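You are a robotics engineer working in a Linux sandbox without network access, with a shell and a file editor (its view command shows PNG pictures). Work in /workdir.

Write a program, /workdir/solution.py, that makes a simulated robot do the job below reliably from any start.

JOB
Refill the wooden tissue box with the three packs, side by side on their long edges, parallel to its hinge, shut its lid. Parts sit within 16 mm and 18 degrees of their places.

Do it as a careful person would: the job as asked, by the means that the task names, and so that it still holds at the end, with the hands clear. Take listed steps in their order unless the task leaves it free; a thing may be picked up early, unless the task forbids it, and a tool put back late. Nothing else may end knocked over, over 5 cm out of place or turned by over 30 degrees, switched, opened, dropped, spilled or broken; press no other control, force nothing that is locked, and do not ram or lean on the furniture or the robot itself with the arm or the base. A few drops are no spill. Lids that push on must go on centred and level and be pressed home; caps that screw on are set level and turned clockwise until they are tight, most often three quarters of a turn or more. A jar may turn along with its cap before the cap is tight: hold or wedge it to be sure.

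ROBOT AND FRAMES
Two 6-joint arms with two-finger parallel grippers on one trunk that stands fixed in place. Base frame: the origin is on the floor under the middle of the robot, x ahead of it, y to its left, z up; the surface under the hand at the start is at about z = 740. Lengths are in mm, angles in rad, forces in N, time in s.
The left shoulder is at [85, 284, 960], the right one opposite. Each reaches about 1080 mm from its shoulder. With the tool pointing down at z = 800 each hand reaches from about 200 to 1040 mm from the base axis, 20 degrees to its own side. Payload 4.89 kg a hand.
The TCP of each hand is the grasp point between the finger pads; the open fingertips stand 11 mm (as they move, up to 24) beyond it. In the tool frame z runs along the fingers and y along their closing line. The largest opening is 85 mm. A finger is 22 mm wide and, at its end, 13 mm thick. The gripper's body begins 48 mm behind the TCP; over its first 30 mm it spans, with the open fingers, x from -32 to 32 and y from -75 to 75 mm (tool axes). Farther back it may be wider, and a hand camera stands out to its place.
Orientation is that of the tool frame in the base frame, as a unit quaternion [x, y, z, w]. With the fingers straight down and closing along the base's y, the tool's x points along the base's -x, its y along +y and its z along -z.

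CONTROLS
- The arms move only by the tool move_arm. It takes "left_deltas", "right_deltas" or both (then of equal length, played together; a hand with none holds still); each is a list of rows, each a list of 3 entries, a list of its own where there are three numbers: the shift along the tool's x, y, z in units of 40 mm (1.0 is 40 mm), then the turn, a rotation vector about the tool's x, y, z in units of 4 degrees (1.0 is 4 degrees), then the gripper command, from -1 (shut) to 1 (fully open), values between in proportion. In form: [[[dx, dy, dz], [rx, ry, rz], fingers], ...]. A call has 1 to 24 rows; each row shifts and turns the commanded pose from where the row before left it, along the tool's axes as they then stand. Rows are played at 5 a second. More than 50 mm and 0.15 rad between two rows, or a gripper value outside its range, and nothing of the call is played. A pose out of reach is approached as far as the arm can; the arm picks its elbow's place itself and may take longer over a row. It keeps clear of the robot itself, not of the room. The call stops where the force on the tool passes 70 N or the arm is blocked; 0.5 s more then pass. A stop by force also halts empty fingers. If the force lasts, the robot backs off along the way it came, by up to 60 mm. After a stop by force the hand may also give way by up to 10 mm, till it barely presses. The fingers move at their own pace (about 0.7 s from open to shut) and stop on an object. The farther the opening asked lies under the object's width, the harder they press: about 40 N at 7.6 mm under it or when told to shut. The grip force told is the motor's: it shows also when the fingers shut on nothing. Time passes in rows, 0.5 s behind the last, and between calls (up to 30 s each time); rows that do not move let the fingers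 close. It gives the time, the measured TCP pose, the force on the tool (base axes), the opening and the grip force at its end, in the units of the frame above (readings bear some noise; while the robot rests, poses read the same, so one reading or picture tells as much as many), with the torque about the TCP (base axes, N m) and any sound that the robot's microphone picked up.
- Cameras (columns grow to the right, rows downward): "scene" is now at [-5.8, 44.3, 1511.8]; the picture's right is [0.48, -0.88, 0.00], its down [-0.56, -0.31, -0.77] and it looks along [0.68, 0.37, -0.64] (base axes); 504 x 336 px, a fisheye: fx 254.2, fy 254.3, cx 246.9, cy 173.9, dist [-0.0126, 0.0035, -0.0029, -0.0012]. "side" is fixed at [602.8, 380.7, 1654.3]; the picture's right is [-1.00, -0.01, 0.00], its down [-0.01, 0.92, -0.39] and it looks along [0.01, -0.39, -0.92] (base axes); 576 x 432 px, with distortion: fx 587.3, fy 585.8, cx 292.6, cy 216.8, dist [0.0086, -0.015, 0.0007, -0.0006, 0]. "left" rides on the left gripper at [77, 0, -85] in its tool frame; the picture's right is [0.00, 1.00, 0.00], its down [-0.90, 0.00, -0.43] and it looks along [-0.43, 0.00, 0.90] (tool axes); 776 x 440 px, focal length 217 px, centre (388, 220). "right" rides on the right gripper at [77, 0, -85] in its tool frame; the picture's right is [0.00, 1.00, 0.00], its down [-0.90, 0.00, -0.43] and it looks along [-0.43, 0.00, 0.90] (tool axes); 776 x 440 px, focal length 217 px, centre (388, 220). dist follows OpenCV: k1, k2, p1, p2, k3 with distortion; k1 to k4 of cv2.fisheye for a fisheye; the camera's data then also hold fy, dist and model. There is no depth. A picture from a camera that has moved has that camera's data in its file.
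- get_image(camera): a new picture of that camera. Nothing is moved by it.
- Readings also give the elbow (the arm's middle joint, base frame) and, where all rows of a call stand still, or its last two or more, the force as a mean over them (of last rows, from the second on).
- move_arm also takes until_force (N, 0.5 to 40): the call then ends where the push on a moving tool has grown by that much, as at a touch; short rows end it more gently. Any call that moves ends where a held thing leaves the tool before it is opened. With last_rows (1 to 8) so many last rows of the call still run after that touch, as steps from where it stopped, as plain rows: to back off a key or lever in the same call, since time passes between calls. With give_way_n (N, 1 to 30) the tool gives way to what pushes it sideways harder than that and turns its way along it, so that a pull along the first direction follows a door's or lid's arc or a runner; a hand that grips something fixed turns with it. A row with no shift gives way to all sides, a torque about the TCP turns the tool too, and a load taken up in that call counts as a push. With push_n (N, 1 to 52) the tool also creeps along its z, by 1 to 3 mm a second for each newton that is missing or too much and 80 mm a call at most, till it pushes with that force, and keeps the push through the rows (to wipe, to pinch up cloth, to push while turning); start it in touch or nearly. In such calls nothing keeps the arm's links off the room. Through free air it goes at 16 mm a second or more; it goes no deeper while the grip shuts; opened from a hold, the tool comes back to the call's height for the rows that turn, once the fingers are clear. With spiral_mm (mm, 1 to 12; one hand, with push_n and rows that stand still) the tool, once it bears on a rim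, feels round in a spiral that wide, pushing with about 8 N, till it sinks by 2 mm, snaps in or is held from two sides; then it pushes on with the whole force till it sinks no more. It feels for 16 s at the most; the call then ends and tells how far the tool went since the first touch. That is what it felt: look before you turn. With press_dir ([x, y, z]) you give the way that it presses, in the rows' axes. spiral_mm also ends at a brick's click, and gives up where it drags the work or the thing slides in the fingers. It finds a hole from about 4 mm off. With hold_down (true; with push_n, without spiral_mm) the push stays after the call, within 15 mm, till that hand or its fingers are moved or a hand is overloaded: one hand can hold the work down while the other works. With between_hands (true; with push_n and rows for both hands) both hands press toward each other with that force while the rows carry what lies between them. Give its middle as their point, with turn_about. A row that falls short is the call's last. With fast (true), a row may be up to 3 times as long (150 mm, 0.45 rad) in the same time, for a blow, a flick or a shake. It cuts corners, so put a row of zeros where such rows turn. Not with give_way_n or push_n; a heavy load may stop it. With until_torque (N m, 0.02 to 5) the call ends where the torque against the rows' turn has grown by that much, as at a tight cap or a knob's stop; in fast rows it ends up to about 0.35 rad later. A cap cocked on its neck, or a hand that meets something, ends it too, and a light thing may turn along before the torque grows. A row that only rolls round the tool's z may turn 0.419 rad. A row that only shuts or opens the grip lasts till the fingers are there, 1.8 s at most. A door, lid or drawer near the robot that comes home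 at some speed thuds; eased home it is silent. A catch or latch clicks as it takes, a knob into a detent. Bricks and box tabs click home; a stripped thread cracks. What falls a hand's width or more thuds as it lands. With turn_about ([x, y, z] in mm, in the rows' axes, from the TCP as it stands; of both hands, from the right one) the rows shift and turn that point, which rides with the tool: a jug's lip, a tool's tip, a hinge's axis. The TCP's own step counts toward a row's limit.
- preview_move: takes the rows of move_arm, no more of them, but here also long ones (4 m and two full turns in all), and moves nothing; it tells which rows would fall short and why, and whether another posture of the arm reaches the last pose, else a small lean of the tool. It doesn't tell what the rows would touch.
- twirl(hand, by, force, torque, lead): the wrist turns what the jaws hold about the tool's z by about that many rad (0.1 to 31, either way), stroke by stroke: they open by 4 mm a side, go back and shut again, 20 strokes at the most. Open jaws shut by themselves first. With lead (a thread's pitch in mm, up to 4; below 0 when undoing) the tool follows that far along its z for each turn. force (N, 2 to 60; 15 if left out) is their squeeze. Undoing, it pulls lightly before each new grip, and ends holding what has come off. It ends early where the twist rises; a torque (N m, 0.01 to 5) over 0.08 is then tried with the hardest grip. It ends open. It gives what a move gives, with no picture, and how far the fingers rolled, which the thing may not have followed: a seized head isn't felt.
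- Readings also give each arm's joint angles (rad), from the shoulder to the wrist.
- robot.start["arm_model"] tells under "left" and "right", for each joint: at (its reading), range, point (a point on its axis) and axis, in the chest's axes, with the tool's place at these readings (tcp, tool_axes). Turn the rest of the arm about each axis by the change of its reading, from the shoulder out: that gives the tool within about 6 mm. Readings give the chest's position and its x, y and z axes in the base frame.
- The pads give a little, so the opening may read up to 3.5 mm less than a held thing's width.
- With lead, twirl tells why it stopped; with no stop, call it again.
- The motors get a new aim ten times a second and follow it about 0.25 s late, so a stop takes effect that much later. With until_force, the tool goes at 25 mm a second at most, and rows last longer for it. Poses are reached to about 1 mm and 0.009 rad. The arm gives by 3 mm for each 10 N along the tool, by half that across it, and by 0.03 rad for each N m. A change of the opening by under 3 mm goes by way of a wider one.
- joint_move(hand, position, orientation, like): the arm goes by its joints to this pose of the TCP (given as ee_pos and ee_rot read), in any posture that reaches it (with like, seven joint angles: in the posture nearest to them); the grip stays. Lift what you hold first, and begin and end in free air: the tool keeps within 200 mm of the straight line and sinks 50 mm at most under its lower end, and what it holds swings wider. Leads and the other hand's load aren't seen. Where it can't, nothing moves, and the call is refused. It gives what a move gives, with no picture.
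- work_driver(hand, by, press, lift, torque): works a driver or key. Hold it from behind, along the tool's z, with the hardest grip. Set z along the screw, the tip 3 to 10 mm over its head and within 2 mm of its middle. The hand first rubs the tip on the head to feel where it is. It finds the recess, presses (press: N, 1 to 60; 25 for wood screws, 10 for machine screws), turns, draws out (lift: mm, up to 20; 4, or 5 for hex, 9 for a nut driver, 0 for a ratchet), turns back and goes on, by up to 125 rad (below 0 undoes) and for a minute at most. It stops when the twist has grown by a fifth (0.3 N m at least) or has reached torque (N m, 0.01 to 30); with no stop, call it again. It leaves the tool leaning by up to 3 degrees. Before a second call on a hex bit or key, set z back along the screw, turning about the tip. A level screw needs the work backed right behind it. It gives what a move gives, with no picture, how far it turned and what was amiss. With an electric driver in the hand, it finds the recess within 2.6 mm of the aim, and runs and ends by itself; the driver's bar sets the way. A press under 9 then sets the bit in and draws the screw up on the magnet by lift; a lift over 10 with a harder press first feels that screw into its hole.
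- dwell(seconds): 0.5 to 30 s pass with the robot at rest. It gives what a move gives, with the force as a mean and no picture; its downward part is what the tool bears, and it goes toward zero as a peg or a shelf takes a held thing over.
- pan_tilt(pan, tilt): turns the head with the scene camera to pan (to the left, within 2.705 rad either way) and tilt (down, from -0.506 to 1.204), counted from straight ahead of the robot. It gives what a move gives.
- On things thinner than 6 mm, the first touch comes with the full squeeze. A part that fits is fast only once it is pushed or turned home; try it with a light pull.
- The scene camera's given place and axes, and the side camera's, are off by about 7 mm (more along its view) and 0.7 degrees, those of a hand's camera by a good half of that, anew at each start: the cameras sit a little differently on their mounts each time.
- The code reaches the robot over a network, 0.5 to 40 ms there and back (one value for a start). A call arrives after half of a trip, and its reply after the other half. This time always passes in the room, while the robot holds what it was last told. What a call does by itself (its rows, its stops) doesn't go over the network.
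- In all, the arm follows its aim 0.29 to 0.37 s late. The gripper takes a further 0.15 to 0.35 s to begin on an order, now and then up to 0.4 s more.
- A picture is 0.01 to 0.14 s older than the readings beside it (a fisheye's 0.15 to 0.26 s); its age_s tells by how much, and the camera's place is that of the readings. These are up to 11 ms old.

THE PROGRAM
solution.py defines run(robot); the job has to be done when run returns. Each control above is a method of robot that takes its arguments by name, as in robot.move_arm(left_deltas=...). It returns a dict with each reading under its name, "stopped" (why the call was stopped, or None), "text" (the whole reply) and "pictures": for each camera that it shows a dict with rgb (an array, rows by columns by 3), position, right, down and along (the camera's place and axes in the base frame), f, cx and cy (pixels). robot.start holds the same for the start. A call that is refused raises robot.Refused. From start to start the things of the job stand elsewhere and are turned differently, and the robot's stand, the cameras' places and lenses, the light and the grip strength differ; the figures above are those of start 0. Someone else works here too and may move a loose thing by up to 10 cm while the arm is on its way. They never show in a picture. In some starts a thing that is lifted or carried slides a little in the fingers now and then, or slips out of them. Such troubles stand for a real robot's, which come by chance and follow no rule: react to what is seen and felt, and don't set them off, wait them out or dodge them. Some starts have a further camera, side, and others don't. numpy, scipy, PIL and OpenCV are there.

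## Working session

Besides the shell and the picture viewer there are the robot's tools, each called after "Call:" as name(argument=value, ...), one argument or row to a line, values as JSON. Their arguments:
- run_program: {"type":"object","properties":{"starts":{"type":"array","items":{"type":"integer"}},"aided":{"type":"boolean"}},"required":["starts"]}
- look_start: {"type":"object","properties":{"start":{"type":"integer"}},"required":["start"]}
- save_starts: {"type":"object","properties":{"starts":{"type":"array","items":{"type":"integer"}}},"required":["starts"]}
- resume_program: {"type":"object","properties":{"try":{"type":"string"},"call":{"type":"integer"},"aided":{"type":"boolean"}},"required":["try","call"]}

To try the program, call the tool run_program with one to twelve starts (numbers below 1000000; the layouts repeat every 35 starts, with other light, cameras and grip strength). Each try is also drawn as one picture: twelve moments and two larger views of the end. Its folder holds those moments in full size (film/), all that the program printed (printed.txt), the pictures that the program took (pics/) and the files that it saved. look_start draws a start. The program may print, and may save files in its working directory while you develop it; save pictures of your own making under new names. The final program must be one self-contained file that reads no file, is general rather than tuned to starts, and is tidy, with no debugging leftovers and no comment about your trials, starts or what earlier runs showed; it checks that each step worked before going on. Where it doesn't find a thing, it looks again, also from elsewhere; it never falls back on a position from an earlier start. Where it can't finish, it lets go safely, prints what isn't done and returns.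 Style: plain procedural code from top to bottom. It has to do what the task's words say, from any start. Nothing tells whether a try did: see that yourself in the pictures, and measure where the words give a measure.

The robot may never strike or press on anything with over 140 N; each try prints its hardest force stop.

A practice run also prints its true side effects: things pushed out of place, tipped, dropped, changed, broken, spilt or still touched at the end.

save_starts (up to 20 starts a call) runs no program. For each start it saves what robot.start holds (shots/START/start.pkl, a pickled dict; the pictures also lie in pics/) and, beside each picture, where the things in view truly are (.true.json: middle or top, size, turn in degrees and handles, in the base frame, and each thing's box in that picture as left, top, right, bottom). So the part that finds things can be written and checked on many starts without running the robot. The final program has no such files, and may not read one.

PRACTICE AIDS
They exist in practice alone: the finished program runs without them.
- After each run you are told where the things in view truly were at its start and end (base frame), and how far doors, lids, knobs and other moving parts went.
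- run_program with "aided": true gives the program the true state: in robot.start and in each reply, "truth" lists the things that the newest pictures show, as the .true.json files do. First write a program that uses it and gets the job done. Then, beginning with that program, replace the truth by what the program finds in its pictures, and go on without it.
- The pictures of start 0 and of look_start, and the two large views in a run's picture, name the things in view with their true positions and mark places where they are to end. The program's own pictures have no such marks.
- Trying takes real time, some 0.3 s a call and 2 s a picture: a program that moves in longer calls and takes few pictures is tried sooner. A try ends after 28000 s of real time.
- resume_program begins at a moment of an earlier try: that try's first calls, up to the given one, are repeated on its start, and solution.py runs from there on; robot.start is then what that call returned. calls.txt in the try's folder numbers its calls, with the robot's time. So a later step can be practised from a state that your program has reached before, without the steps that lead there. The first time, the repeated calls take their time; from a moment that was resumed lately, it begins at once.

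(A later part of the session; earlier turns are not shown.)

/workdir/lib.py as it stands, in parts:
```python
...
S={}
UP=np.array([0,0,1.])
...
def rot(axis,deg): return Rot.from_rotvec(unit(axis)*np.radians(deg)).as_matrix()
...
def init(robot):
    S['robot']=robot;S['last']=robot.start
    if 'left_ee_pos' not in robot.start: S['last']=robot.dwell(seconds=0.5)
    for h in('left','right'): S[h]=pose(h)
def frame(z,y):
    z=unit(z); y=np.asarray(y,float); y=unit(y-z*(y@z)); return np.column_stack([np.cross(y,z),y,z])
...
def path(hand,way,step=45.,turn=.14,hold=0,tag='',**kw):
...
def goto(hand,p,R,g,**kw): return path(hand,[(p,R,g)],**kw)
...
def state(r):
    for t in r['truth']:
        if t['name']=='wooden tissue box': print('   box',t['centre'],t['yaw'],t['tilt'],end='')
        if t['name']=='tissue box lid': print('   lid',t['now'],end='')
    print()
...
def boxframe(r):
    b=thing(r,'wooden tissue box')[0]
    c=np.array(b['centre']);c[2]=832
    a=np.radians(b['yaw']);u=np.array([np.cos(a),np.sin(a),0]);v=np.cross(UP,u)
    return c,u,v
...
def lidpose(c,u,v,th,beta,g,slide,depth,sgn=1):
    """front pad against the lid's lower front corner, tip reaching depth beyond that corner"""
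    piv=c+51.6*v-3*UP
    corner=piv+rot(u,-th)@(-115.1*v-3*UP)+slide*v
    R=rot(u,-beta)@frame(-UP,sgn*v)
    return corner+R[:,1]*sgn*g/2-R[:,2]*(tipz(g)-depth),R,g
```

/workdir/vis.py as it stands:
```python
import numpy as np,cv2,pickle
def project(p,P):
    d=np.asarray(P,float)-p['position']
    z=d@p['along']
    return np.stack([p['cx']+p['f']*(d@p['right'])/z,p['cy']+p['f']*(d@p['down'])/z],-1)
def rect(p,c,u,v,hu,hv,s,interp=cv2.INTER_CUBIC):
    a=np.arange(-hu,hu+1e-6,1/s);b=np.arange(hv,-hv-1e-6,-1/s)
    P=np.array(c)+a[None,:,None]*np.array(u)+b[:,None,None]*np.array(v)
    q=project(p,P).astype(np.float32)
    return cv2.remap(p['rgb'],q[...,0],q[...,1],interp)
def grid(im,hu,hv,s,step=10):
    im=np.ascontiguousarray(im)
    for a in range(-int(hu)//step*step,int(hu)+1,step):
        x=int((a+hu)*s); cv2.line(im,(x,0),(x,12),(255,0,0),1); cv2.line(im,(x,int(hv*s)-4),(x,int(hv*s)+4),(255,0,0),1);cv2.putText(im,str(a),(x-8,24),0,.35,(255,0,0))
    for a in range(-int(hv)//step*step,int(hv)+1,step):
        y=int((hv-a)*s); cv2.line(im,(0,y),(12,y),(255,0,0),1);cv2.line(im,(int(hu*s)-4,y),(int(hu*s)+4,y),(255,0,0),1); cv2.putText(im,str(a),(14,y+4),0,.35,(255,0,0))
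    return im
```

Call:
run_program(
  starts=[0],
  aided=true,
)

```text
start 0: the program ran to its end; ended at 57 s after 33 calls; force stops 0; side effects: none; picture: runs/006_start0/film.png
truly, at the start (base frame, mm): wooden tissue box middle [707.0, -25.0, 786.0], turned -32.0 degrees; tissue pack middle [607.0, 205.0, 776.0], turned 100.0 degrees; tissue pack middle [768.0, 177.0, 780.0], turned -85.0 degrees; tissue pack middle [834.0, 184.0, 780.0], turned -85.0 degrees; tissue box lid middle [704.0, -29.0, 829.0], turned to -0.0 degrees (shut 0.0, open 104.0); red checked tea towel middle [740.0, 538.0, 759.0]; yellow dish cloth middle [796.0, -414.0, 762.0]; blue stock tray middle [768.0, 177.0, 748.0], turned -85.0 degrees; bamboo linen crate middle [800.0, -440.0, 765.0], turned -90.0 degrees
truly, at the end (base frame, mm): wooden tissue box middle [708.0, -23.0, 786.0], turned -32.0 degrees; tissue pack middle [607.0, 205.0, 776.0], turned 100.0 degrees; tissue pack middle [768.0, 177.0, 780.0], turned -85.0 degrees; tissue pack middle [834.0, 184.0, 780.0], turned -85.0 degrees; blue stock tray middle [768.0, 177.0, 748.0], turned -85.0 degrees; tissue box lid middle [706.0, -27.0, 829.0], turned to -0.0 degrees (shut 0.0, open 104.0); red checked tea towel middle [740.0, 538.0, 759.0]; pale divider middle [953.0, 410.0, 774.0], turned -90.0 degrees; dark end board middle [985.0, 410.0, 782.0], turned -90.0 degrees; board stand middle [985.0, 410.0, 752.0], turned -90.0 degrees
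truly, parts that move: tissue box lid turns from 0 (shut) to 104 (open) degrees: -0 at the start, -0 to -0 on the way, -0 at the end
 52.3 0.0 t 11.2 {}
20   box [708.0, -23.0, 786.0] -32.0 0   lid -0.0
 at [698.6 -38.8 896.3] err [-0.1 -0.5 -0.3] 0.21 F [-0.2, -0.6, -0.4] open 52.3 0.1 t 13.0 {}
30   box [708.0, -23.0, 786.0] -32.0 0   lid -0.0
 at [708.7 -22.9 921.2] err [0.6 0.4 0.3] 0.12 F [0.4, 0.0, -1.1] open 52.3 0.0 t 14.8 {}
45   box [708.0, -23.0, 786.0] -32.0 0   lid -0.0
 at [ 7.219e+02 -7.000e-01  9.425e+02] err [-0.4 -0.2  0.7] 0.2 F [0.4, 0.6, 0.1] open 52.3 0.2 t 16.6 {}
62   box [708.0, -23.0, 786.0] -32.0 0   lid -0.0
 at [ 7.219e+02 -8.000e-01  9.425e+02] err [-0.4 -0.3  0.7] 0.2 F [-0.7, 0.6, 0.0] open 20.3 0.0 t 19.3 {}
   box [708.0, -23.0, 786.0] -32.0 0   lid -0.0
 at [732.3  13.4 951.5] err [ 0.8 -0.9  0.5] 0.2 F [-0.9, 0.5, -0.1] open 20.3 0.1 t 21.1 {}
80   box [708.0, -23.0, 786.0] -32.0 0   lid -0.0
 at [742.   31.3 953.8] err [-0.1  0.1  0.5] 0.2 F [-0.7, 0.6, -0.5] open 20.3 0.0 t 22.9 {}
90   box [708.0, -23.0, 786.0] -32.0 0   lid -0.0
 at [747.6  39.3 952.5] err [ 0.4 -0.1 -0. ] 0.2 F [0.7, 0.0, -0.3] open 20.3 0.1 t 24.7 {}
98   box [708.0, -23.0, 786.0] -32.0 0   lid -0.0
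 at [751.7  45.3 950.3] err [ 0.7 -0.1 -0.3] 0.2 F [-0.8, -1.0, -1.2] open 20.3 0.0 t 26.5 {}
104   box [708.0, -23.0, 786.0] -32.0 0   lid -0.0
 at [751.2  46.6 999.5] err [ 0.2  1.2 -1.1] 0.2 F [0.2, -0.4, -1.0] open 20.3 0.1 t 27.5 {}
   box [708.0, -23.0, 786.0] -32.0 0   lid -0.0
 at [707.4 -22.8 981.8] err [-0.6  0.2 -0.2] 0.23 F [0.5, 0.6, -0.1] open 85.2 0.1 t 29.1 {}
 at [690.7 -47.8 981.2] err [-1.4  0.6 -0.8] 0.26 F [0.3, -0.1, -0.1] open 85.2 0.0 t 29.9 {}
 at [692.8 -47.9 881.6] err [ 0.7  0.5 -0.4] 0.3 F [0.3, 0.0, -0.1] open 85.2 0.1 t 31.5 {}
 at [693.3 -49.1 981.2] err [ 1.2 -0.7 -0.8] 0.3 F [-0.4, 1.0, 0.0] open 85.2 0.1 t 32.8 {}
 at [693.1 -48.7 981.7] err [ 1.  -0.3 -0.3] 0.3 F [-0.2, 0.4, 0.5] open 85.2 0.1 t 35.8 {}
 at [703.7 -31.5 891.9] err [ 1.  -0.  -0.1] 0.28 F [0.0, -0.2, -0.8] open 85.2 0.1 t 37.4 {}
 at [ 708.2  -21.3 1031.6] err [ 0.2  1.7 -0.4] 0.36 F [-1.2, 0.3, -0.6] open 85.2 0.1 t 39.7 {}
 at [649.5 200.  949.2] err [-0.5  0.  -0.8] 0.3 F [-0.3, -0.1, 0.4] open 31.8 0.1 t 43.5 {}
 at [ 650.    63.9 1057.1] err [ 0.   1.6 -1.5] 0.13 F [0.3, -0.1, 0.1] open 85.2 0.2 t 47.3 {}
 at [649.6 200.  949.2] err [-0.4  0.  -0.8] 0.3 F [-0.4, -1.1, 0.1] open 0.0 32.2 t 50.0 {}
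 at [649.6 200.  949.2] err [-0.4  0.  -0.8] 0.3 F [1.1, 0.5, -0.8] open 84.9 0.1 t 53.0 {}
 at [649.9 200.4 950.5] err [-0.1  0.4  0.5] 0.26 F [0.5, 0.3, 0.4] open 0.0 30.8 t 57.3 {}
```

```bash
cd /workdir; cut -c1-150 runs/006_start0/printed.txt | head -28
```

```text
 at [683.7 -59.8 889.5] err [-1.8 -0.4  0.9] 0.12 F [-0.7, 0.8, -0.1] open 52.3 0.1 t 2.2 {}
 at [685.9 -59.6 838.2] err [ 0.4 -0.2 -0.4] 0.21 F [0.8, 0.4, -0.2] open 52.3 0.1 t 4.2 {}
 at [687.9 -55.8 838.3] err [-0.3 -0.6 -0.3] 0.2 F [0.1, -1.1, 0.5] open 52.3 0.0 t 5.8 {}
   box [707.0, -25.0, 786.0] -32.0 0   lid -0.0
 at [688.8 -53.1 851.4] err [-0.5  0.3  0.7] 0.21 F [-1.3, 0.0, -0.4] open 52.3 0.1 t 7.6 {}
6   box [708.0, -23.0, 786.0] -32.0 0   lid -0.0
 at [691.1 -50.7 861.5] err [ 0.  -0.2 -1.1] 0.21 F [0.1, -0.1, -0.1] open 52.3 0.1 t 9.4 {}
12   box [708.0, -23.0, 786.0] -32.0 0   lid -0.0
 at [694.1 -45.8 877.9] err [-0.4 -0.8 -0.3] 0.21 F [-0.3, -0.4, -0.7] open 52.3 0.0 t 11.2 {}
20   box [708.0, -23.0, 786.0] -32.0 0   lid -0.0
 at [698.6 -38.8 896.3] err [-0.1 -0.5 -0.3] 0.21 F [-0.2, -0.6, -0.4] open 52.3 0.1 t 13.0 {}
30   box [708.0, -23.0, 786.0] -32.0 0   lid -0.0
 at [708.7 -22.9 921.2] err [0.6 0.4 0.3] 0.12 F [0.4, 0.0, -1.1] open 52.3 0.0 t 14.8 {}
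45   box [708.0, -23.0, 786.0] -32.0 0   lid -0.0
 at [ 7.219e+02 -7.000e-01  9.425e+02] err [-0.4 -0.2  0.7] 0.2 F [0.4, 0.6, 0.1] open 52.3 0.2 t 16.6 {}
62   box [708.0, -23.0, 786.0] -32.0 0   lid -0.0
 at [ 7.219e+02 -8.000e-01  9.425e+02] err [-0.4 -0.3  0.7] 0.2 F [-0.7, 0.6, 0.0] open 20.3 0.0 t 19.3 {}
   box [708.0, -23.0, 786.0] -32.0 0   lid -0.0
 at [732.3  13.4 951.5] err [ 0.8 -0.9  0.5] 0.2 F [-0.9, 0.5, -0.1] open 20.3 0.1 t 21.1 {}
80   box [708.0, -23.0, 786.0] -32.0 0   lid -0.0
 at [742.   31.3 953.8] err [-0.1  0.1  0.5] 0.2 F [-0.7, 0.6, -0.5] open 20.3 0.0 t 22.9 {}
90   box [708.0, -23.0, 786.0] -32.0 0   lid -0.0
 at [747.6  39.3 952.5] err [ 0.4 -0.1 -0. ] 0.2 F [0.7, 0.0, -0.3] open 20.3 0.1 t 24.7 {}
98   box [708.0, -23.0, 786.0] -32.0 0   lid -0.0
 at [751.7  45.3 950.3] err [ 0.7 -0.1 -0.3] 0.2 F [-0.8, -1.0, -1.2] open 20.3 0.0 t 26.5 {}
104   box [708.0, -23.0, 786.0] -32.0 0   lid -0.0
 at [751.2  46.6 999.5] err [ 0.2  1.2 -1.1] 0.2 F [0.2, -0.4, -1.0] open 20.3 0.1 t 27.5 {}
   box [708.0, -23.0, 786.0] -32.0 0   lid -0.0
```

```bash
cd /workdir; python3 -c "
from vis import *
ims=[]
for k in ('g0','g32','g85','gside'):
    p=pickle.load(open(f'runs/006_start0/{k}.pkl','rb'))[0]
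    ims.append(grid(rect(p,[650,200,1010],[1,0,0],[0,0,1],100,100,3),100,100,3,20))
cv2.imwrite('pics/a.png',np.vstack([np.hstack(ims[:2]),np.hstack(ims[2:])])[:,:,::-1])
"
```

```text
(no output)
```

View /workdir/pics/a.png

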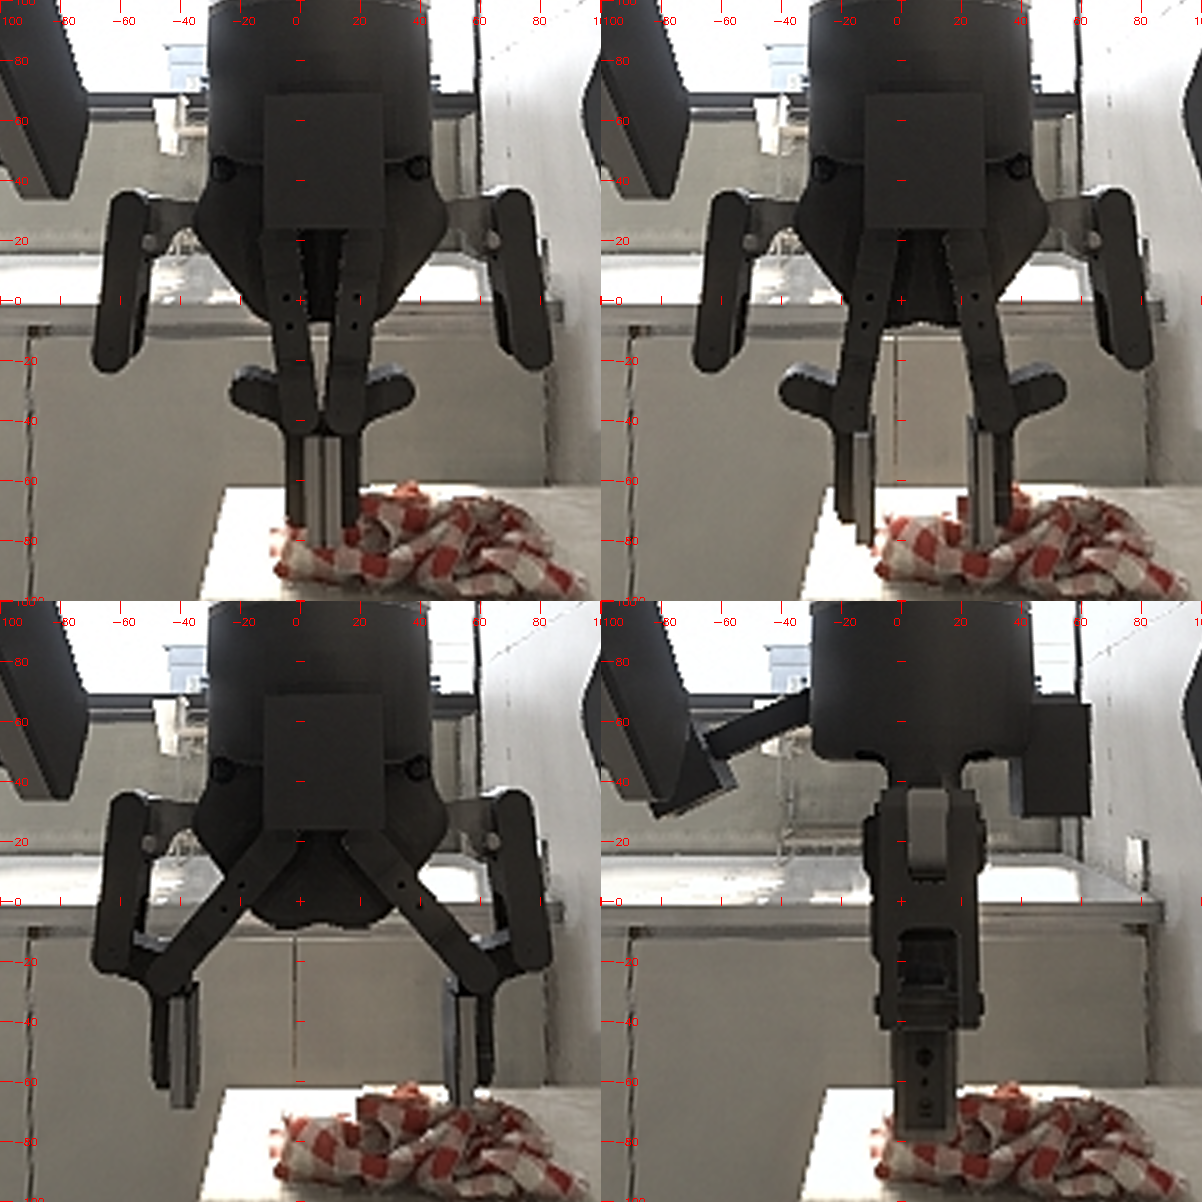

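```bash
cd /workdir; cat lib.py > solution.py; cat >> solution.py <<'E'
def run(robot):
    init(robot)
    H='right'
    r=robot.start
    for beta,depth,rate,g in ((10,6,.3,52),(10,6,1.,52),(4,-1,.6,52),(0,-2,1,52),(-5,-2,.6,52)):
        c,u,v=boxframe(r)
        print('VAR',beta,depth,rate)
        p,R,g=lidpose(c,u,v,0,beta,g,-5,depth)
        goto(H,p+UP*40,R,g,hold=2)
        goto(H,p,R,g,step=10,hold=2)
        path(H,[lidpose(c,u,v,0,beta,g,1,depth)],step=1)
        state(S['last'])
        sl=lambda t:1+min(t,20)*rate
        for a,b in((0,3),(3,6),(6,10)):
            r=path(H,[lidpose(c,u,v,t,beta,g,sl(t),depth) for t in np.linspace(a,b,5)[1:]],hold=2)
            print(b,end='');state(r)
        goto(H,S[H][0]-v*6,R,g)
        r=goto(H,S[H][0]+UP*40,R,g);state(r)
E
cat > last.sh <<'E'
#!/bin/bash
d=$(ls -d /workdir/runs/*_start* | tail -${1:-1}); for x in $d; do echo == $x; cat $x/printed.txt; done
E
chmod +x last.sh
```

```text
(no output)
```

Call:
run_program(
  starts=[0],
  aided=true,
)

```text
start 0: the program ran to its end; ended at 60 s after 40 calls; force stops 0; side effects: none; picture: runs/007_start0/film.png
truly, at the start (base frame, mm): wooden tissue box middle [707.0, -25.0, 786.0], turned -32.0 degrees; tissue pack middle [607.0, 205.0, 776.0], turned 100.0 degrees; tissue pack middle [768.0, 177.0, 780.0], turned -85.0 degrees; tissue pack middle [834.0, 184.0, 780.0], turned -85.0 degrees; tissue box lid middle [704.0, -29.0, 829.0], turned to -0.0 degrees (shut 0.0, open 104.0); red checked tea towel middle [740.0, 538.0, 759.0]; yellow dish cloth middle [796.0, -414.0, 762.0]; blue stock tray middle [768.0, 177.0, 748.0], turned -85.0 degrees; bamboo linen crate middle [800.0, -440.0, 765.0], turned -90.0 degrees
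truly, at the end (base frame, mm): wooden tissue box middle [713.0, -15.0, 786.0], turned -32.0 degrees; tissue pack middle [607.0, 205.0, 776.0], turned 100.0 degrees; tissue pack middle [768.0, 177.0, 780.0], turned -85.0 degrees; tissue pack middle [834.0, 184.0, 780.0], turned -85.0 degrees; tissue box lid middle [710.0, -18.0, 829.0], turned to -0.0 degrees (shut 0.0, open 104.0); blue stock tray middle [768.0, 177.0, 748.0], turned -85.0 degrees; red checked tea towel middle [740.0, 538.0, 759.0]; yellow dish cloth middle [796.0, -414.0, 762.0]; bamboo linen crate middle [800.0, -440.0, 765.0], turned -90.0 degrees
truly, parts that move: tissue box lid turns from 0 (shut) to 104 (open) degrees: -0 at the start, -0 to -0 on the way, -0 at the end
 err [-0.8  0.4  1.3] 0.09 F [0.2, -0.2, 1.0] open 52.3 0.0 t 33.1 {}
6   box [711.0, -16.0, 786.0] -32.0 0   lid -0.0
 at [695.2 -41.3 865.7] err [-0.   0.3  0.1] 0.09 F [-0.7, 0.0, -0.3] open 52.3 0.1 t 34.9 {}
10   box [711.0, -16.0, 786.0] -32.0 0   lid -0.0
 at [691.8 -46.9 866.1] err [-0.3 -0.2  0.5] 0.24 F [-0.3, -0.8, 0.2] open 52.3 0.1 t 35.7 {}
 at [690.4 -46.8 906.3] err [-1.7 -0.1  0.7] 0.11 F [-0.4, -0.7, -0.2] open 52.3 0.1 t 36.5 {}
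   box [711.0, -16.0, 786.0] -32.0 0   lid -0.0
VAR 0 -2 1
 at [687.5 -52.2 889.5] err [-1.  -0.2  1. ] 0.13 F [0.2, -0.4, -0.6] open 52.3 0.0 t 37.8 {}
 at [687.9 -52.1 849.2] err [-0.6 -0.1  0.7] 0.13 F [-0.1, 0.0, 0.4] open 52.3 0.0 t 39.6 {}
 at [691.3 -46.6 848.1] err [-0.4  0.4 -0.4] 0.17 F [-0.2, -0.8, 0.0] open 52.3 0.5 t 41.4 {}
   box [712.0, -15.0, 786.0] -32.0 0   lid -0.0
 at [692.9 -44.8 854.9] err [-0.3 -0.4  0.4] 0.13 F [-0.8, 0.3, -0.1] open 52.3 0.0 t 43.2 {}
3   box [712.0, -15.0, 786.0] -32.0 0   lid -0.0
 at [694.7 -42.2 860.3] err [-0.3 -0.6 -0.2] 0.17 F [-0.6, 0.8, -0.2] open 52.3 0.0 t 45.0 {}
6   box [712.0, -15.0, 786.0] -32.0 0   lid -0.0
 at [697.3 -37.7 869.2] err [-0.3 -0.3  0.7] 0.17 F [0.1, -1.0, 0.2] open 52.3 0.2 t 46.8 {}
10   box [712.0, -15.0, 786.0] -32.0 0   lid -0.0
 at [694.1 -42.8 868.6] err [-0.3 -0.3  0.1] 0.13 F [0.5, 0.4, 0.6] open 52.3 0.0 t 47.6 {}
 at [694.2 -41.8 905.6] err [-0.2  0.7 -2.9] 0.17 F [0.1, -0.2, -0.4] open 52.3 0.1 t 48.4 {}
   box [712.0, -15.0, 786.0] -32.0 0   lid -0.0
VAR -5 -2 0.6
 at [688.  -52.3 889.7] err [-0.4  0.5 -0.9] 0.17 F [0.0, 0.4, -0.2] open 52.3 0.0 t 49.6 {}
 at [688.8 -52.9 850.6] err [ 0.4 -0.1 -0. ] 0.17 F [1.0, 0.4, -0.7] open 52.3 0.0 t 51.4 {}
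 at [691.9 -48.2 850.1] err [ 0.3 -0.5 -0.5] 0.17 F [0.6, -0.7, 0.1] open 52.3 0.5 t 53.2 {}
   box [712.0, -15.0, 786.0] -32.0 0   lid -0.0
 at [692.  -46.6 856.7] err [-0.5 -0.4  0. ] 0.17 F [-0.4, 0.4, 0.1] open 52.3 0.2 t 55.1 {}
3   box [713.0, -15.0, 786.0] -32.0 0   lid -0.0
 at [693.4 -43.8 863.1] err [-0.2  0.6  0.4] 0.17 F [0.5, 0.5, 0.5] open 52.3 0.1 t 56.9 {}
6   box [713.0, -15.0, 786.0] -32.0 0   lid -0.0
 at [695.6 -41.1 871.3] err [0.2 0.5 0.6] 0.17 F [-0.4, 0.7, -0.3] open 52.3 0.0 t 58.7 {}
10   box [713.0, -15.0, 786.0] -32.0 0   lid -0.0
 at [692.6 -46.6 871.2] err [0.4 0.1 0.5] 0.17 F [-0.2, -1.0, 0.4] open 52.3 0.0 t 59.5 {}
 at [693.2 -47.9 912.2] err [ 1.  -1.2  1.5] 0.17 F [0.1, 0.2, -0.1] open 52.3 0.1 t 60.3 {}
   box [713.0, -15.0, 786.0] -32.0 0   lid -0.0
```

```bash
cd /workdir; ./last.sh | grep -v '^ at'
```

```text
== /workdir/runs/007_start0
VAR 10 6 0.3
   box [708.0, -23.0, 786.0] -32.0 0   lid -0.0
3   box [708.0, -23.0, 786.0] -32.0 0   lid -0.0
6   box [708.0, -23.0, 786.0] -32.0 0   lid -0.0
10   box [708.0, -23.0, 786.0] -32.0 0   lid -0.0
   box [708.0, -23.0, 786.0] -32.0 0   lid -0.0
VAR 10 6 1.0
   box [708.0, -22.0, 786.0] -32.0 0   lid -0.0
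3   box [710.0, -20.0, 786.0] -32.0 0   lid -0.0
6   box [710.0, -18.0, 786.0] -32.0 0   lid -0.0
10   box [710.0, -18.0, 786.0] -32.0 0   lid -0.0
   box [710.0, -18.0, 786.0] -32.0 0   lid -0.0
VAR 4 -1 0.6
   box [711.0, -17.0, 786.0] -32.0 0   lid -0.0
3   box [711.0, -16.0, 786.0] -32.0 0   lid -0.0
6   box [711.0, -16.0, 786.0] -32.0 0   lid -0.0
10   box [711.0, -16.0, 786.0] -32.0 0   lid -0.0
   box [711.0, -16.0, 786.0] -32.0 0   lid -0.0
VAR 0 -2 1
   box [712.0, -15.0, 786.0] -32.0 0   lid -0.0
3   box [712.0, -15.0, 786.0] -32.0 0   lid -0.0
6   box [712.0, -15.0, 786.0] -32.0 0   lid -0.0
10   box [712.0, -15.0, 786.0] -32.0 0   lid -0.0
   box [712.0, -15.0, 786.0] -32.0 0   lid -0.0
VAR -5 -2 0.6
   box [712.0, -15.0, 786.0] -32.0 0   lid -0.0
3   box [713.0, -15.0, 786.0] -32.0 0   lid -0.0
6   box [713.0, -15.0, 786.0] -32.0 0   lid -0.0
10   box [713.0, -15.0, 786.0] -32.0 0   lid -0.0
   box [713.0, -15.0, 786.0] -32.0 0   lid -0.0
```

```bash
cd /workdir; cat lib.py > solution.py; cat >> solution.py <<'E'
def meanf(robot,H,tag,s=10):
    r=robot.dwell(seconds=s);S['last']=r
    print(tag,{k:v for k,v in r.items() if k.startswith(H) and ('force' in k or 'torque' in k)});state(r)
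    return r
def run(robot):
    init(robot)
    H='right'
    r=robot.start
    c,u,v=boxframe(r)
    piv=c+51.6*v-3*UP
    R=frame(-UP,v);Rl=rot(u,-4)@R
    goto(H,c-43*v+UP*50,Rl,56,hold=2)
    goto(H,c-42*v+UP*10,Rl,56,step=10,hold=2)
    meanf(robot,H,'free');meanf(robot,H,'free')
    for g in (40,37):
        c,u,v=boxframe(S['last']);piv=c+51.6*v-3*UP
        goto(H,c-42*v+UP*10,Rl,56,step=10,hold=2)
        goto(H,c-42*v+UP*10,Rl,g,hold=6)
        meanf(robot,H,'pinched')
        p0=S[H][0]
        m=c-43*v-3*UP
        for a,b in ((0,3),(3,6),(6,12),(12,20),(20,30)):
            r=path(H,[(p0+piv+rot(u,-t)@(m-piv)-m,Rl,g) for t in np.linspace(a,b,5)[1:]],hold=2)
            print(b,end='');state(r)
        meanf(robot,H,'lifted')
        r=path(H,[(p0+piv+rot(u,-t)@(m-piv)-m,Rl,g) for t in np.linspace(30,0,11)[1:]],hold=2);state(r)
        goto(H,p0,Rl,56,hold=4)
    # sliding force
    c,u,v=boxframe(S['last'])
    goto(H,c-42*v+UP*50,R,56);goto(H,c-85*v+UP*50,R,0);goto(H,c-85*v-UP*20,R,0,hold=3)
    for f in (0.5,.8,1.2,1.7,2.5):
        c,u,v=boxframe(S['last'])
        goto(H,c-82*v-UP*20,R,0,hold=3)
        print('push',f)
        r=goto(H,c-72*v-UP*20,R,0,step=1,until_force=f);state(r)
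E
```

```text
(no output)
```

Call:
run_program(
  starts=[0],
  aided=true,
)

```text
start 0: the program ran to its end; ended at 128 s after 45 calls; force stops 0; side effects: tissue box lid is still touched; picture: runs/008_start0/film.png
truly, at the start (base frame, mm): wooden tissue box middle [707.0, -25.0, 786.0], turned -32.0 degrees; tissue pack middle [607.0, 205.0, 776.0], turned 100.0 degrees; tissue pack middle [768.0, 177.0, 780.0], turned -85.0 degrees; tissue pack middle [834.0, 184.0, 780.0], turned -85.0 degrees; tissue box lid middle [704.0, -29.0, 829.0], turned to -0.0 degrees (shut 0.0, open 104.0); red checked tea towel middle [740.0, 538.0, 759.0]; yellow dish cloth middle [796.0, -414.0, 762.0]; blue stock tray middle [768.0, 177.0, 748.0], turned -85.0 degrees; bamboo linen crate middle [800.0, -440.0, 765.0], turned -90.0 degrees
truly, at the end (base frame, mm): wooden tissue box middle [720.0, -14.0, 786.0], turned -30.0 degrees; tissue pack middle [607.0, 205.0, 776.0], turned 100.0 degrees; tissue pack middle [768.0, 177.0, 780.0], turned -85.0 degrees; tissue pack middle [834.0, 184.0, 780.0], turned -85.0 degrees; tissue box lid middle [718.0, -17.0, 829.0], turned to -0.0 degrees (shut 0.0, open 104.0); blue stock tray middle [768.0, 177.0, 748.0], turned -85.0 degrees; yellow dish cloth middle [796.0, -414.0, 762.0]; bamboo linen crate middle [800.0, -440.0, 765.0], turned -90.0 degrees; red checked tea towel middle [740.0, 538.0, 759.0]; brown parts board middle [815.0, -355.0, 528.0], turned -90.0 degrees
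truly, parts that move: tissue box lid turns from 0 (shut) to 104 (open) degrees: -0 at the start, -0 to 31.4 on the way, -0 at the end
'}
   box [708.0, -21.0, 786.0] -31.0 0   lid 0.2
 at [686.5 -57.9 841.6] err [ 0.1 -0.9 -0.4] 0.26 F [-0.1, -0.2, -0.1] open 56.0 0.0 t 105.5 {}
 at [685.7 -58.8 882.2] err [-0.7 -1.8  0.2] 0.31 F [0.0, 0.0, 0.1] open 56.0 0.0 t 107.1 {}
 at [664.2 -95.1 882.2] err [-0.  -1.2  0.2] 0.33 F [0.9, -0.4, -0.1] open 0.0 31.6 t 109.4 {}
 at [666.5 -94.7 825.3] err [ 2.3 -0.8 13.3] 2.08 F [-6.8, -3.5, 28.7] open 0.0 32.0 t 111.0 {}
 at [668.6 -92.7 825.5] err [ 1.8 -1.4 13.5] 2.07 F [-6.4, -5.9, 30.3] open 0.0 32.3 t 112.4 {}
push 0.5
STOP stopped in row 2 (right hand): the force on the tool changed by as much as was asked; the commanded pose now lies on the row's line, as far along as the tool got
 at [669.2 -92.1 827.5] err [-2.7 -9.4 15.5] 2.48 F [-0.5, 1.5, 7.3] open 0.0 32.1 t 114.4 {}
   box [712.0, -18.0, 786.0] -31.0 0   lid -0.0
 at [671.1 -89.9 824.9] err [ 1.3 -1.6 12.9] 1.59 F [-6.0, -7.9, 34.0] open 0.0 32.0 t 115.8 {}
push 0.8
STOP stopped in row 2 (right hand): the force on the tool changed by as much as was asked; the commanded pose now lies on the row's line, as far along as the tool got
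 at [671.8 -89.4 827.7] err [-3.1 -9.7 15.7] 2.11 F [-2.6, 0.7, 8.4] open 0.0 32.6 t 117.9 {}
   box [714.0, -17.0, 786.0] -31.0 0   lid -0.0
 at [673.3 -88.6 824.8] err [ 1.5 -1.3 12.8] 1.85 F [-6.6, -3.3, 32.9] open 0.0 32.1 t 119.3 {}
push 1.2
STOP stopped in row 2 (right hand): the force on the tool changed by as much as was asked; the commanded pose now lies on the row's line, as far along as the tool got
 at [674.3 -88.  827.4] err [-2.6 -9.3 15.4] 2.52 F [-1.4, -0.4, 8.0] open 0.0 32.3 t 121.3 {}
   box [716.0, -16.0, 786.0] -30.0 0   lid -0.0
 at [675.  -87.9 824.9] err [ 0.  -0.9 12.9] 1.8 F [-7.8, -4.6, 34.4] open 0.0 31.7 t 122.7 {}
push 1.7
STOP stopped in row 3 (right hand): the force on the tool changed by as much as was asked; the commanded pose now lies on the row's line, as far along as the tool got
 at [676.2 -87.  827.4] err [-3.8 -8.6 15.4] 2.36 F [-0.4, 2.4, 8.3] open 0.0 32.8 t 124.7 {}
   box [718.0, -15.0, 786.0] -30.0 0   lid -0.0
 at [678.7 -85.9 824.6] err [ 1.7  0.1 12.6] 1.84 F [-5.5, -2.4, 36.1] open 0.0 32.2 t 126.2 {}
push 2.5
STOP stopped in row 2 (right hand): the force on the tool changed by as much as was asked; the commanded pose now lies on the row's line, as far along as the tool got
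 at [679.4 -85.6 827.6] err [-2.6 -8.2 15.6] 2.37 F [-3.0, 1.3, 8.2] open 0.0 32.1 t 128.2 {}
   box [720.0, -14.0, 786.0] -30.0 0   lid -0.0
```

```bash
cd /workdir; ./last.sh | cut -c1-170 | head -48
```

```text
== /workdir/runs/008_start0
 at [682.4 -62.8 883. ] err [-1.8 -1.3  1. ] 0.19 F [0.9, 0.2, 0.4] open 56.3 0.1 t 2.1 {}
 at [684.9 -60.2 842. ] err [0.2 0.4 0. ] 0.25 F [-0.3, -0.9, -0.2] open 56.3 0.0 t 4.1 {}
free {'right_contact_force': [-0.3, 0.2, -0.5], 'right_mean force': [0.03, 0.02, -0.04], 'right_torque': [0.01, 0.0, 0.0], 'right_gripper_force': 0.1}
   box [707.0, -25.0, 786.0] -32.0 0   lid -0.0
free {'right_contact_force': [0.1, -0.2, -0.2], 'right_mean force': [0.02, -0.05, -0.02], 'right_torque': [0.0, 0.02, 0.0], 'right_gripper_force': 0.0}
   box [707.0, -25.0, 786.0] -32.0 0   lid -0.0
 at [684.9 -60.2 842.1] err [0.2 0.4 0.1] 0.25 F [0.5, -0.3, 0.4] open 56.3 0.0 t 26.4 {}
 at [684.9 -60.3 842.1] err [0.2 0.3 0.1] 0.19 F [-0.2, -0.1, 0.0] open 41.9 5.8 t 29.2 {}
pinched {'right_contact_force': [0.4, -0.3, -0.7], 'right_mean force': [0.12, -0.27, 0.08], 'right_torque': [-0.01, -0.02, -0.08], 'right_gripper_force': 5.4}
   box [707.0, -25.0, 786.0] -32.0 0   lid -0.0
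 at [684.5 -60.4 845.9] err [-0.3  0.1 -1.1] 0.19 F [0.0, -0.4, -0.6] open 41.7 4.3 t 41.5 {}
3   box [706.0, -25.0, 786.0] -31.0 0   lid 1.8
 at [684.7 -60.5 851.5] err [-0.3 -0.3 -0.4] 0.19 F [-0.3, -0.2, -0.4] open 41.7 3.7 t 43.3 {}
6   box [706.0, -25.0, 786.0] -31.0 0   lid 4.6
 at [685.9 -59.1 861. ] err [ 0.1 -0.2 -0.7] 0.25 F [-0.3, -0.2, -0.7] open 41.7 4.5 t 45.1 {}
12   box [706.0, -24.0, 786.0] -31.0 0   lid 9.5
 at [688.5 -55.4 874.2] err [ 0.7  0.4 -0.2] 0.19 F [-0.3, 0.3, 0.1] open 41.7 4.0 t 46.9 {}
20   box [707.0, -23.0, 786.0] -31.0 0   lid 16.3
STOP stopped in row 4 (right hand): the held thing left the tool; the commanded pose is now the measured one
 at [689.8 -53.8 880.2] err [-1.7 -3.9 -9.1] 0.19 F [0.4, 0.2, -0.4] open 40.5 0.0 t 49.1 {}
30   box [709.0, -19.0, 786.0] -31.0 0   lid -0.0
lifted {'right_contact_force': [-0.3, -0.7, -0.2], 'right_mean force': [-0.07, 0.03, -0.03], 'right_torque': [0.02, -0.01, 0.0], 'right_gripper_force': 0.0}
   box [709.0, -19.0, 786.0] -31.0 0   lid -0.0
 at [687.7 -57.6 852.7] err [ 3.   3.  10.7] 1.34 F [2.8, 4.9, 19.7] open 42.8 9.0 t 63.2 {}
   box [708.0, -21.0, 786.0] -31.0 0   lid -0.0
 at [687.6 -57.8 854. ] err [ 2.9  2.8 12. ] 1.7 F [-0.3, 0.0, 1.5] open 55.5 0.1 t 66.5 {}
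 at [686.3 -57.1 841.9] err [-0.1 -0.1 -0.1] 0.19 F [-0.4, -0.5, -0.4] open 55.5 0.0 t 67.7 {}
 at [686.3 -57.1 842.1] err [-0.1 -0.1  0.1] 0.26 F [-0.1, -0.4, 0.4] open 41.7 18.8 t 70.3 {}
pinched {'right_contact_force': [-0.3, -0.7, 1.5], 'right_mean force': [-0.1, -0.09, 0.38], 'right_torque': [0.1, 0.08, 0.07], 'right_gripper_force': 19.2}
   box [708.0, -21.0, 786.0] -31.0 0   lid 0.0
 at [687.  -56.9 846.8] err [ 0.6 -0.  -0.2] 0.34 F [0.3, -0.1, -2.3] open 41.7 18.2 t 82.7 {}
3   box [709.0, -19.0, 788.0] -31.0 2   lid 2.4
 at [687.  -57.  851.7] err [ 0.4 -0.4 -0.2] 0.25 F [0.7, -0.5, -1.6] open 41.7 19.1 t 84.5 {}
6   box [710.0, -18.0, 791.0] -31.0 5   lid 5.0
 at [686.9 -56.3 861.9] err [-0.5 -1.1  0.2] 0.34 F [0.3, 0.3, -1.7] open 41.7 18.7 t 86.3 {}
12   box [713.0, -13.0, 797.0] -31.0 10   lid 10.7
 at [689.1 -52.5 874.5] err [-0.2 -0.4  0.1] 0.21 F [-0.2, -0.5, -2.6] open 41.7 18.5 t 88.1 {}
20   box [719.0, -2.0, 804.0] -31.0 19   lid 18.8
 at [693.2 -47.1 889.1] err [ 0.3 -1.  -0.2] 0.11 F [-0.2, 0.2, -2.7] open 41.7 19.0 t 89.9 {}
30   box [730.0, 15.0, 812.0] -31.0 31   lid 31.4
lifted {'right_contact_force': [0.1, 0.0, -2.4], 'right_mean force': [-0.11, 0.0, -2.18], 'right_torque': [-0.15, 0.07, 0.0], 'right_gripper_force': 18.8}
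   box [730.0, 15.0, 812.0] -31.0 31   lid 31.4
 at [686.5 -57.5 842.4] err [ 0.1 -0.5  0.4] 0.26 F [-0.8, 0.6, -0.9] open 41.7 18.7 t 103.5 {'heard': 'thud'}
   box [708.0, -21.0, 786.0] -31.0 0   lid 0.2
 at [686.5 -57.9 841.6] err [ 0.1 -0.9 -0.4] 0.26 F [-0.1, -0.2, -0.1] open 56.0 0.0 t 105.5 {}
 at [685.7 -58.8 882.2] err [-0.7 -1.8  0.2] 0.31 F [0.0, 0.0, 0.1] open 56.0 0.0 t 107.1 {}
 at [664.2 -95.1 882.2] err [-0.  -1.2  0.2] 0.33 F [0.9, -0.4, -0.1] open 0.0 31.6 t 109.4 {}
```

```bash
cd /workdir; cat lib.py > solution.py; cat >> solution.py <<'E'
def run(robot):
    init(robot)
    H='right'
    r=robot.start
    c,u,v=boxframe(r)
    R=frame(-UP,v)
    # drag on the lid
    goto(H,c-43*v+UP*40,R,0,hold=4)
    goto(H,c-43*v+UP*18,R,0,step=3,hold=4)
    r=goto(H,c-43*v+UP*18-u*15,R,0,step=2,hold=3);print(r[H+'_mean force']);state(r)
    r=goto(H,c-43*v+UP*18+u*0,R,0,step=2,hold=3);print(r[H+'_mean force']);state(r)
    goto(H,c-43*v+UP*50,R,0)
    # drag on the table
    p=c+u*130;p[2]=890
    goto(H,p,R,0);p[2]=770;goto(H,p,R,0,hold=2);p[2]=759;goto(H,p,R,0,step=3,hold=3)
    r=goto(H,p+u*20,R,0,step=2,hold=3);print(r[H+'_mean force'])
    p[2]=830;goto(H,p,R,30)
    for f in (0.5,.7,1.,1.4,2):
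        c,u,v=boxframe(S['last'])
        goto(H,c+u*82-UP*5,R,30,hold=3)
        print('push',f)
        r=goto(H,c+u*71-UP*5,R,30,step=1,until_force=f);state(r)
E
```

```text
(no output)
```

Call:
run_program(
  starts=[0],
  aided=true,
)

```text
start 0: the program ran to its end; ended at 46 s after 25 calls; force stops 0; side effects: none; picture: runs/009_start0/film.png
truly, at the start (base frame, mm): wooden tissue box middle [707.0, -25.0, 786.0], turned -32.0 degrees; tissue pack middle [607.0, 205.0, 776.0], turned 100.0 degrees; tissue pack middle [768.0, 177.0, 780.0], turned -85.0 degrees; tissue pack middle [834.0, 184.0, 780.0], turned -85.0 degrees; tissue box lid middle [704.0, -29.0, 829.0], turned to -0.0 degrees (shut 0.0, open 104.0); red checked tea towel middle [740.0, 538.0, 759.0]; yellow dish cloth middle [796.0, -414.0, 762.0]; blue stock tray middle [768.0, 177.0, 748.0], turned -85.0 degrees; bamboo linen crate middle [800.0, -440.0, 765.0], turned -90.0 degrees
truly, at the end (base frame, mm): wooden tissue box middle [697.0, -19.0, 786.0], turned -32.0 degrees; tissue pack middle [607.0, 205.0, 776.0], turned 100.0 degrees; tissue pack middle [768.0, 177.0, 780.0], turned -85.0 degrees; tissue pack middle [834.0, 184.0, 780.0], turned -85.0 degrees; tissue box lid middle [694.0, -22.0, 829.0], turned to -0.0 degrees (shut 0.0, open 104.0); blue stock tray middle [768.0, 177.0, 748.0], turned -85.0 degrees; yellow dish cloth middle [796.0, -414.0, 762.0]; red checked tea towel middle [740.0, 538.0, 759.0]; bamboo linen crate middle [800.0, -440.0, 765.0], turned -90.0 degrees; brown parts board middle [815.0, -355.0, 528.0], turned -90.0 degrees
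truly, parts that move: tissue box lid turns from 0 (shut) to 104 (open) degrees: -0 at the start, -0 to -0 on the way, -0 at the end
] 0.12 F [0.3, 0.1, -0.7] open 0.0 32.0 t 13.3 {}
 at [815.7 -95.5 769.1] err [-1.5 -1.6 -0.9] 0.05 F [0.4, 0.0, 0.1] open 0.0 32.3 t 14.9 {}
 at [817.4 -94.1 764. ] err [ 0.2 -0.2  5. ] 0.05 F [-2.4, -1.5, 9.4] open 0.0 31.8 t 16.9 {}
 at [ 833.1 -101.5  763.8] err [-1.1  3.   4.8] 0.23 F [-4.5, 2.8, 9.6] open 0.0 32.6 t 20.2 {}
[-4.7, 3.05, 9.31]
 at [818.4 -92.1 829.2] err [ 1.2  1.8 -0.8] 0.23 F [-0.3, 0.3, -0.4] open 29.9 0.0 t 21.2 {}
 at [777.3 -68.4 826.1] err [ 0.5  1.3 -0.9] 0.23 F [-1.0, 0.2, 0.7] open 29.9 0.0 t 22.8 {}
push 0.5
STOP stopped in row 8 (right hand): the force on the tool changed by as much as was asked; the commanded pose now lies on the row's line, as far along as the tool got
 at [771.9 -66.3 826.6] err [ 4.4 -2.6 -0.4] 0.23 F [0.7, -0.7, 0.6] open 29.9 0.0 t 26.0 {}
   box [707.0, -25.0, 786.0] -33.0 0   lid -0.0
 at [775.4 -69.5 827.1] err [-0.4  0.2  0.1] 0.48 F [-0.4, 0.7, 0.0] open 29.9 0.0 t 27.4 {}
push 0.7
STOP stopped in row 7 (right hand): the force on the tool changed by as much as was asked; the commanded pose now lies on the row's line, as far along as the tool got
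 at [770.9 -66.3 826.7] err [ 4.4 -2.6 -0.3] 0.48 F [-0.4, -0.2, -0.4] open 29.9 0.1 t 30.4 {}
   box [707.0, -25.0, 786.0] -33.0 0   lid -0.0
 at [776.2 -69.6 826.6] err [ 0.4  0.1 -0.4] 0.48 F [0.0, 0.2, 0.1] open 29.9 0.0 t 31.8 {}
push 1.0
STOP stopped in row 10 (right hand): the force on the tool changed by as much as was asked; the commanded pose now lies on the row's line, as far along as the tool got
 at [769.3 -65.8 827.8] err [ 2.8 -2.1  0.8] 0.48 F [-0.1, 0.4, -0.2] open 29.9 0.1 t 35.4 {}
   box [705.0, -24.0, 786.0] -32.0 0   lid -0.0
 at [773.9 -67.7 826.3] err [-0.6 -0.2 -0.7] 0.23 F [-0.5, -1.3, 0.1] open 29.9 0.1 t 36.8 {}
push 1.4
STOP stopped in row 11 (right hand): the force on the tool changed by as much as was asked; the commanded pose now lies on the row's line, as far along as the tool got
 at [765.1 -61.8 827. ] err [-0.1 -0.2  0. ] 0.23 F [0.6, -0.1, -0.7] open 29.9 0.0 t 40.9 {}
   box [701.0, -21.0, 786.0] -32.0 0   lid -0.0
 at [770.8 -64.  826.4] err [ 0.3  0.5 -0.6] 0.58 F [0.9, 0.1, 0.4] open 29.9 0.0 t 42.4 {}
push 2
STOP stopped in row 11 (right hand): the force on the tool changed by as much as was asked; the commanded pose now lies on the row's line, as far along as the tool got
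 at [762.  -59.1 826.2] err [ 0.8 -0.5 -0.8] 0.58 F [-0.6, -0.1, 0.2] open 29.9 0.1 t 46.4 {}
   box [697.0, -19.0, 786.0] -32.0 0   lid -0.0
```

```bash
cd /workdir; ./last.sh | cut -c1-170 | head -18
```

```text
== /workdir/runs/009_start0
 at [682.8 -62.9 873.2] err [-1.4 -1.4  1.2] 0.23 F [0.9, 0.2, 0.5] open 0.0 32.8 t 2.5 {}
 at [684.8 -61.4 855.6] err [0.6 0.1 5.6] 0.23 F [-2.1, -1.5, 10.8] open 0.0 30.4 t 5.5 {}
 at [673.4 -52.6 855.8] err [1.9 0.9 5.8] 0.33 F [3.1, -3.1, 11.4] open 0.0 30.3 t 8.3 {}
[2.79, -3.0, 11.88]
   box [699.0, -20.0, 786.0] -34.0 0   lid -0.0
 at [684.4 -59.4 855.7] err [0.2 2.1 5.7] 0.37 F [-2.9, 2.2, 11.2] open 0.0 29.7 t 11.1 {}
[-3.95, 2.26, 12.15]
   box [707.0, -25.0, 786.0] -33.0 0   lid -0.0
 at [684.3 -61.5 880.2] err [ 0.1 -0.  -1.8] 0.12 F [1.1, 0.5, -0.5] open 0.0 32.1 t 11.9 {}
 at [817.8 -95.5 889.7] err [ 0.6 -1.6 -0.3] 0.12 F [0.3, 0.1, -0.7] open 0.0 32.0 t 13.3 {}
 at [815.7 -95.5 769.1] err [-1.5 -1.6 -0.9] 0.05 F [0.4, 0.0, 0.1] open 0.0 32.3 t 14.9 {}
 at [817.4 -94.1 764. ] err [ 0.2 -0.2  5. ] 0.05 F [-2.4, -1.5, 9.4] open 0.0 31.8 t 16.9 {}
 at [ 833.1 -101.5  763.8] err [-1.1  3.   4.8] 0.23 F [-4.5, 2.8, 9.6] open 0.0 32.6 t 20.2 {}
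[-4.7, 3.05, 9.31]
 at [818.4 -92.1 829.2] err [ 1.2  1.8 -0.8] 0.23 F [-0.3, 0.3, -0.4] open 29.9 0.0 t 21.2 {}
 at [777.3 -68.4 826.1] err [ 0.5  1.3 -0.9] 0.23 F [-1.0, 0.2, 0.7] open 29.9 0.0 t 22.8 {}
push 0.5
```

```bash
cd /workdir; cat lib.py > solution.py; cat >> solution.py <<'E'
def tau(robot,H,piv,u,n=40):
    T=[]
    for i in range(n):
        r=robot.dwell(seconds=1)
        T.append(np.r_[r[H+'_mean force'],r[H+'_torque']])
    T=np.array(T);m=T.mean(0)
    print('F',m[:3].round(2),'T',m[3:].round(3),'hinge',((m[3:]+np.cross((np.array(r[H+'_ee_pos'])-piv)/1000,m[:3]))@u).round(4),'sd',T.std(0).round(3))
def light(H,p,R,w,lo=3,hi=6):
    g=w-1.7
    for i in range(8):
        goto(H,p,R,w+6,hold=3)
        r=goto(H,p,R,g,hold=5)
        f=r[H+'_gripper_force']
        if lo<f<hi: return g
        g+=np.clip((f-4.5)/4.6,-1,1)*.6
    return g
def run(robot):
    init(robot)
    H='right'
    r=robot.start
    c,u,v=boxframe(r);piv=c+51.6*v-3*UP
    p,R,g=lidpose(c,u,v,0,4,41.9,0,10)
    goto(H,p+UP*50,R,56,hold=2)
    goto(H,p,R,56,step=10,hold=2)
    tau(robot,H,piv,u,20)
    r=goto(H,p,R,37,hold=6);w=r[H+'_opening']
    path(H,[(piv+rot(u,-t)@(p-piv),rot(u,-t)@R,37) for t in np.arange(2,13,2)],hold=3)
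    tau(robot,H,piv,u)
    path(H,[(piv+rot(u,-t)@(p-piv),rot(u,-t)@R,37) for t in (10,8,6)],hold=3)
    tau(robot,H,piv,u)
    path(H,[(piv+rot(u,-t)@(p-piv),rot(u,-t)@R,37) for t in (4,2,1,0)],hold=3)
    g=light(H,p,R,w)
    sl=lambda t:np.clip((t-12)*.15,0,3)
    for a,b in((0,6),(6,12),(12,18),(18,24),(24,30),(30,36),(36,45),(45,62)):
        r=path(H,[lidpose(c,u,v,t,4,41,sl(t),10)[:2]+(g,) for t in np.linspace(a,b,5)[1:]],hold=2)
        print(b,end='');state(r)
    r=goto(H,*S[H][:2],20,hold=5);state(r)
    for a,b in((70,80),(80,90),(90,98),(98,104)):
        r=path(H,[lidpose(c,u,v,t,4,20,3-max(0,t-90)*.8,14) for t in np.linspace(a,b,5)[1:]],hold=2)
        print(b,end='');state(r)
    r=goto(H,S[H][0]+UP*50,S[H][1],20);state(r)
E
```

```text
(no output)
```

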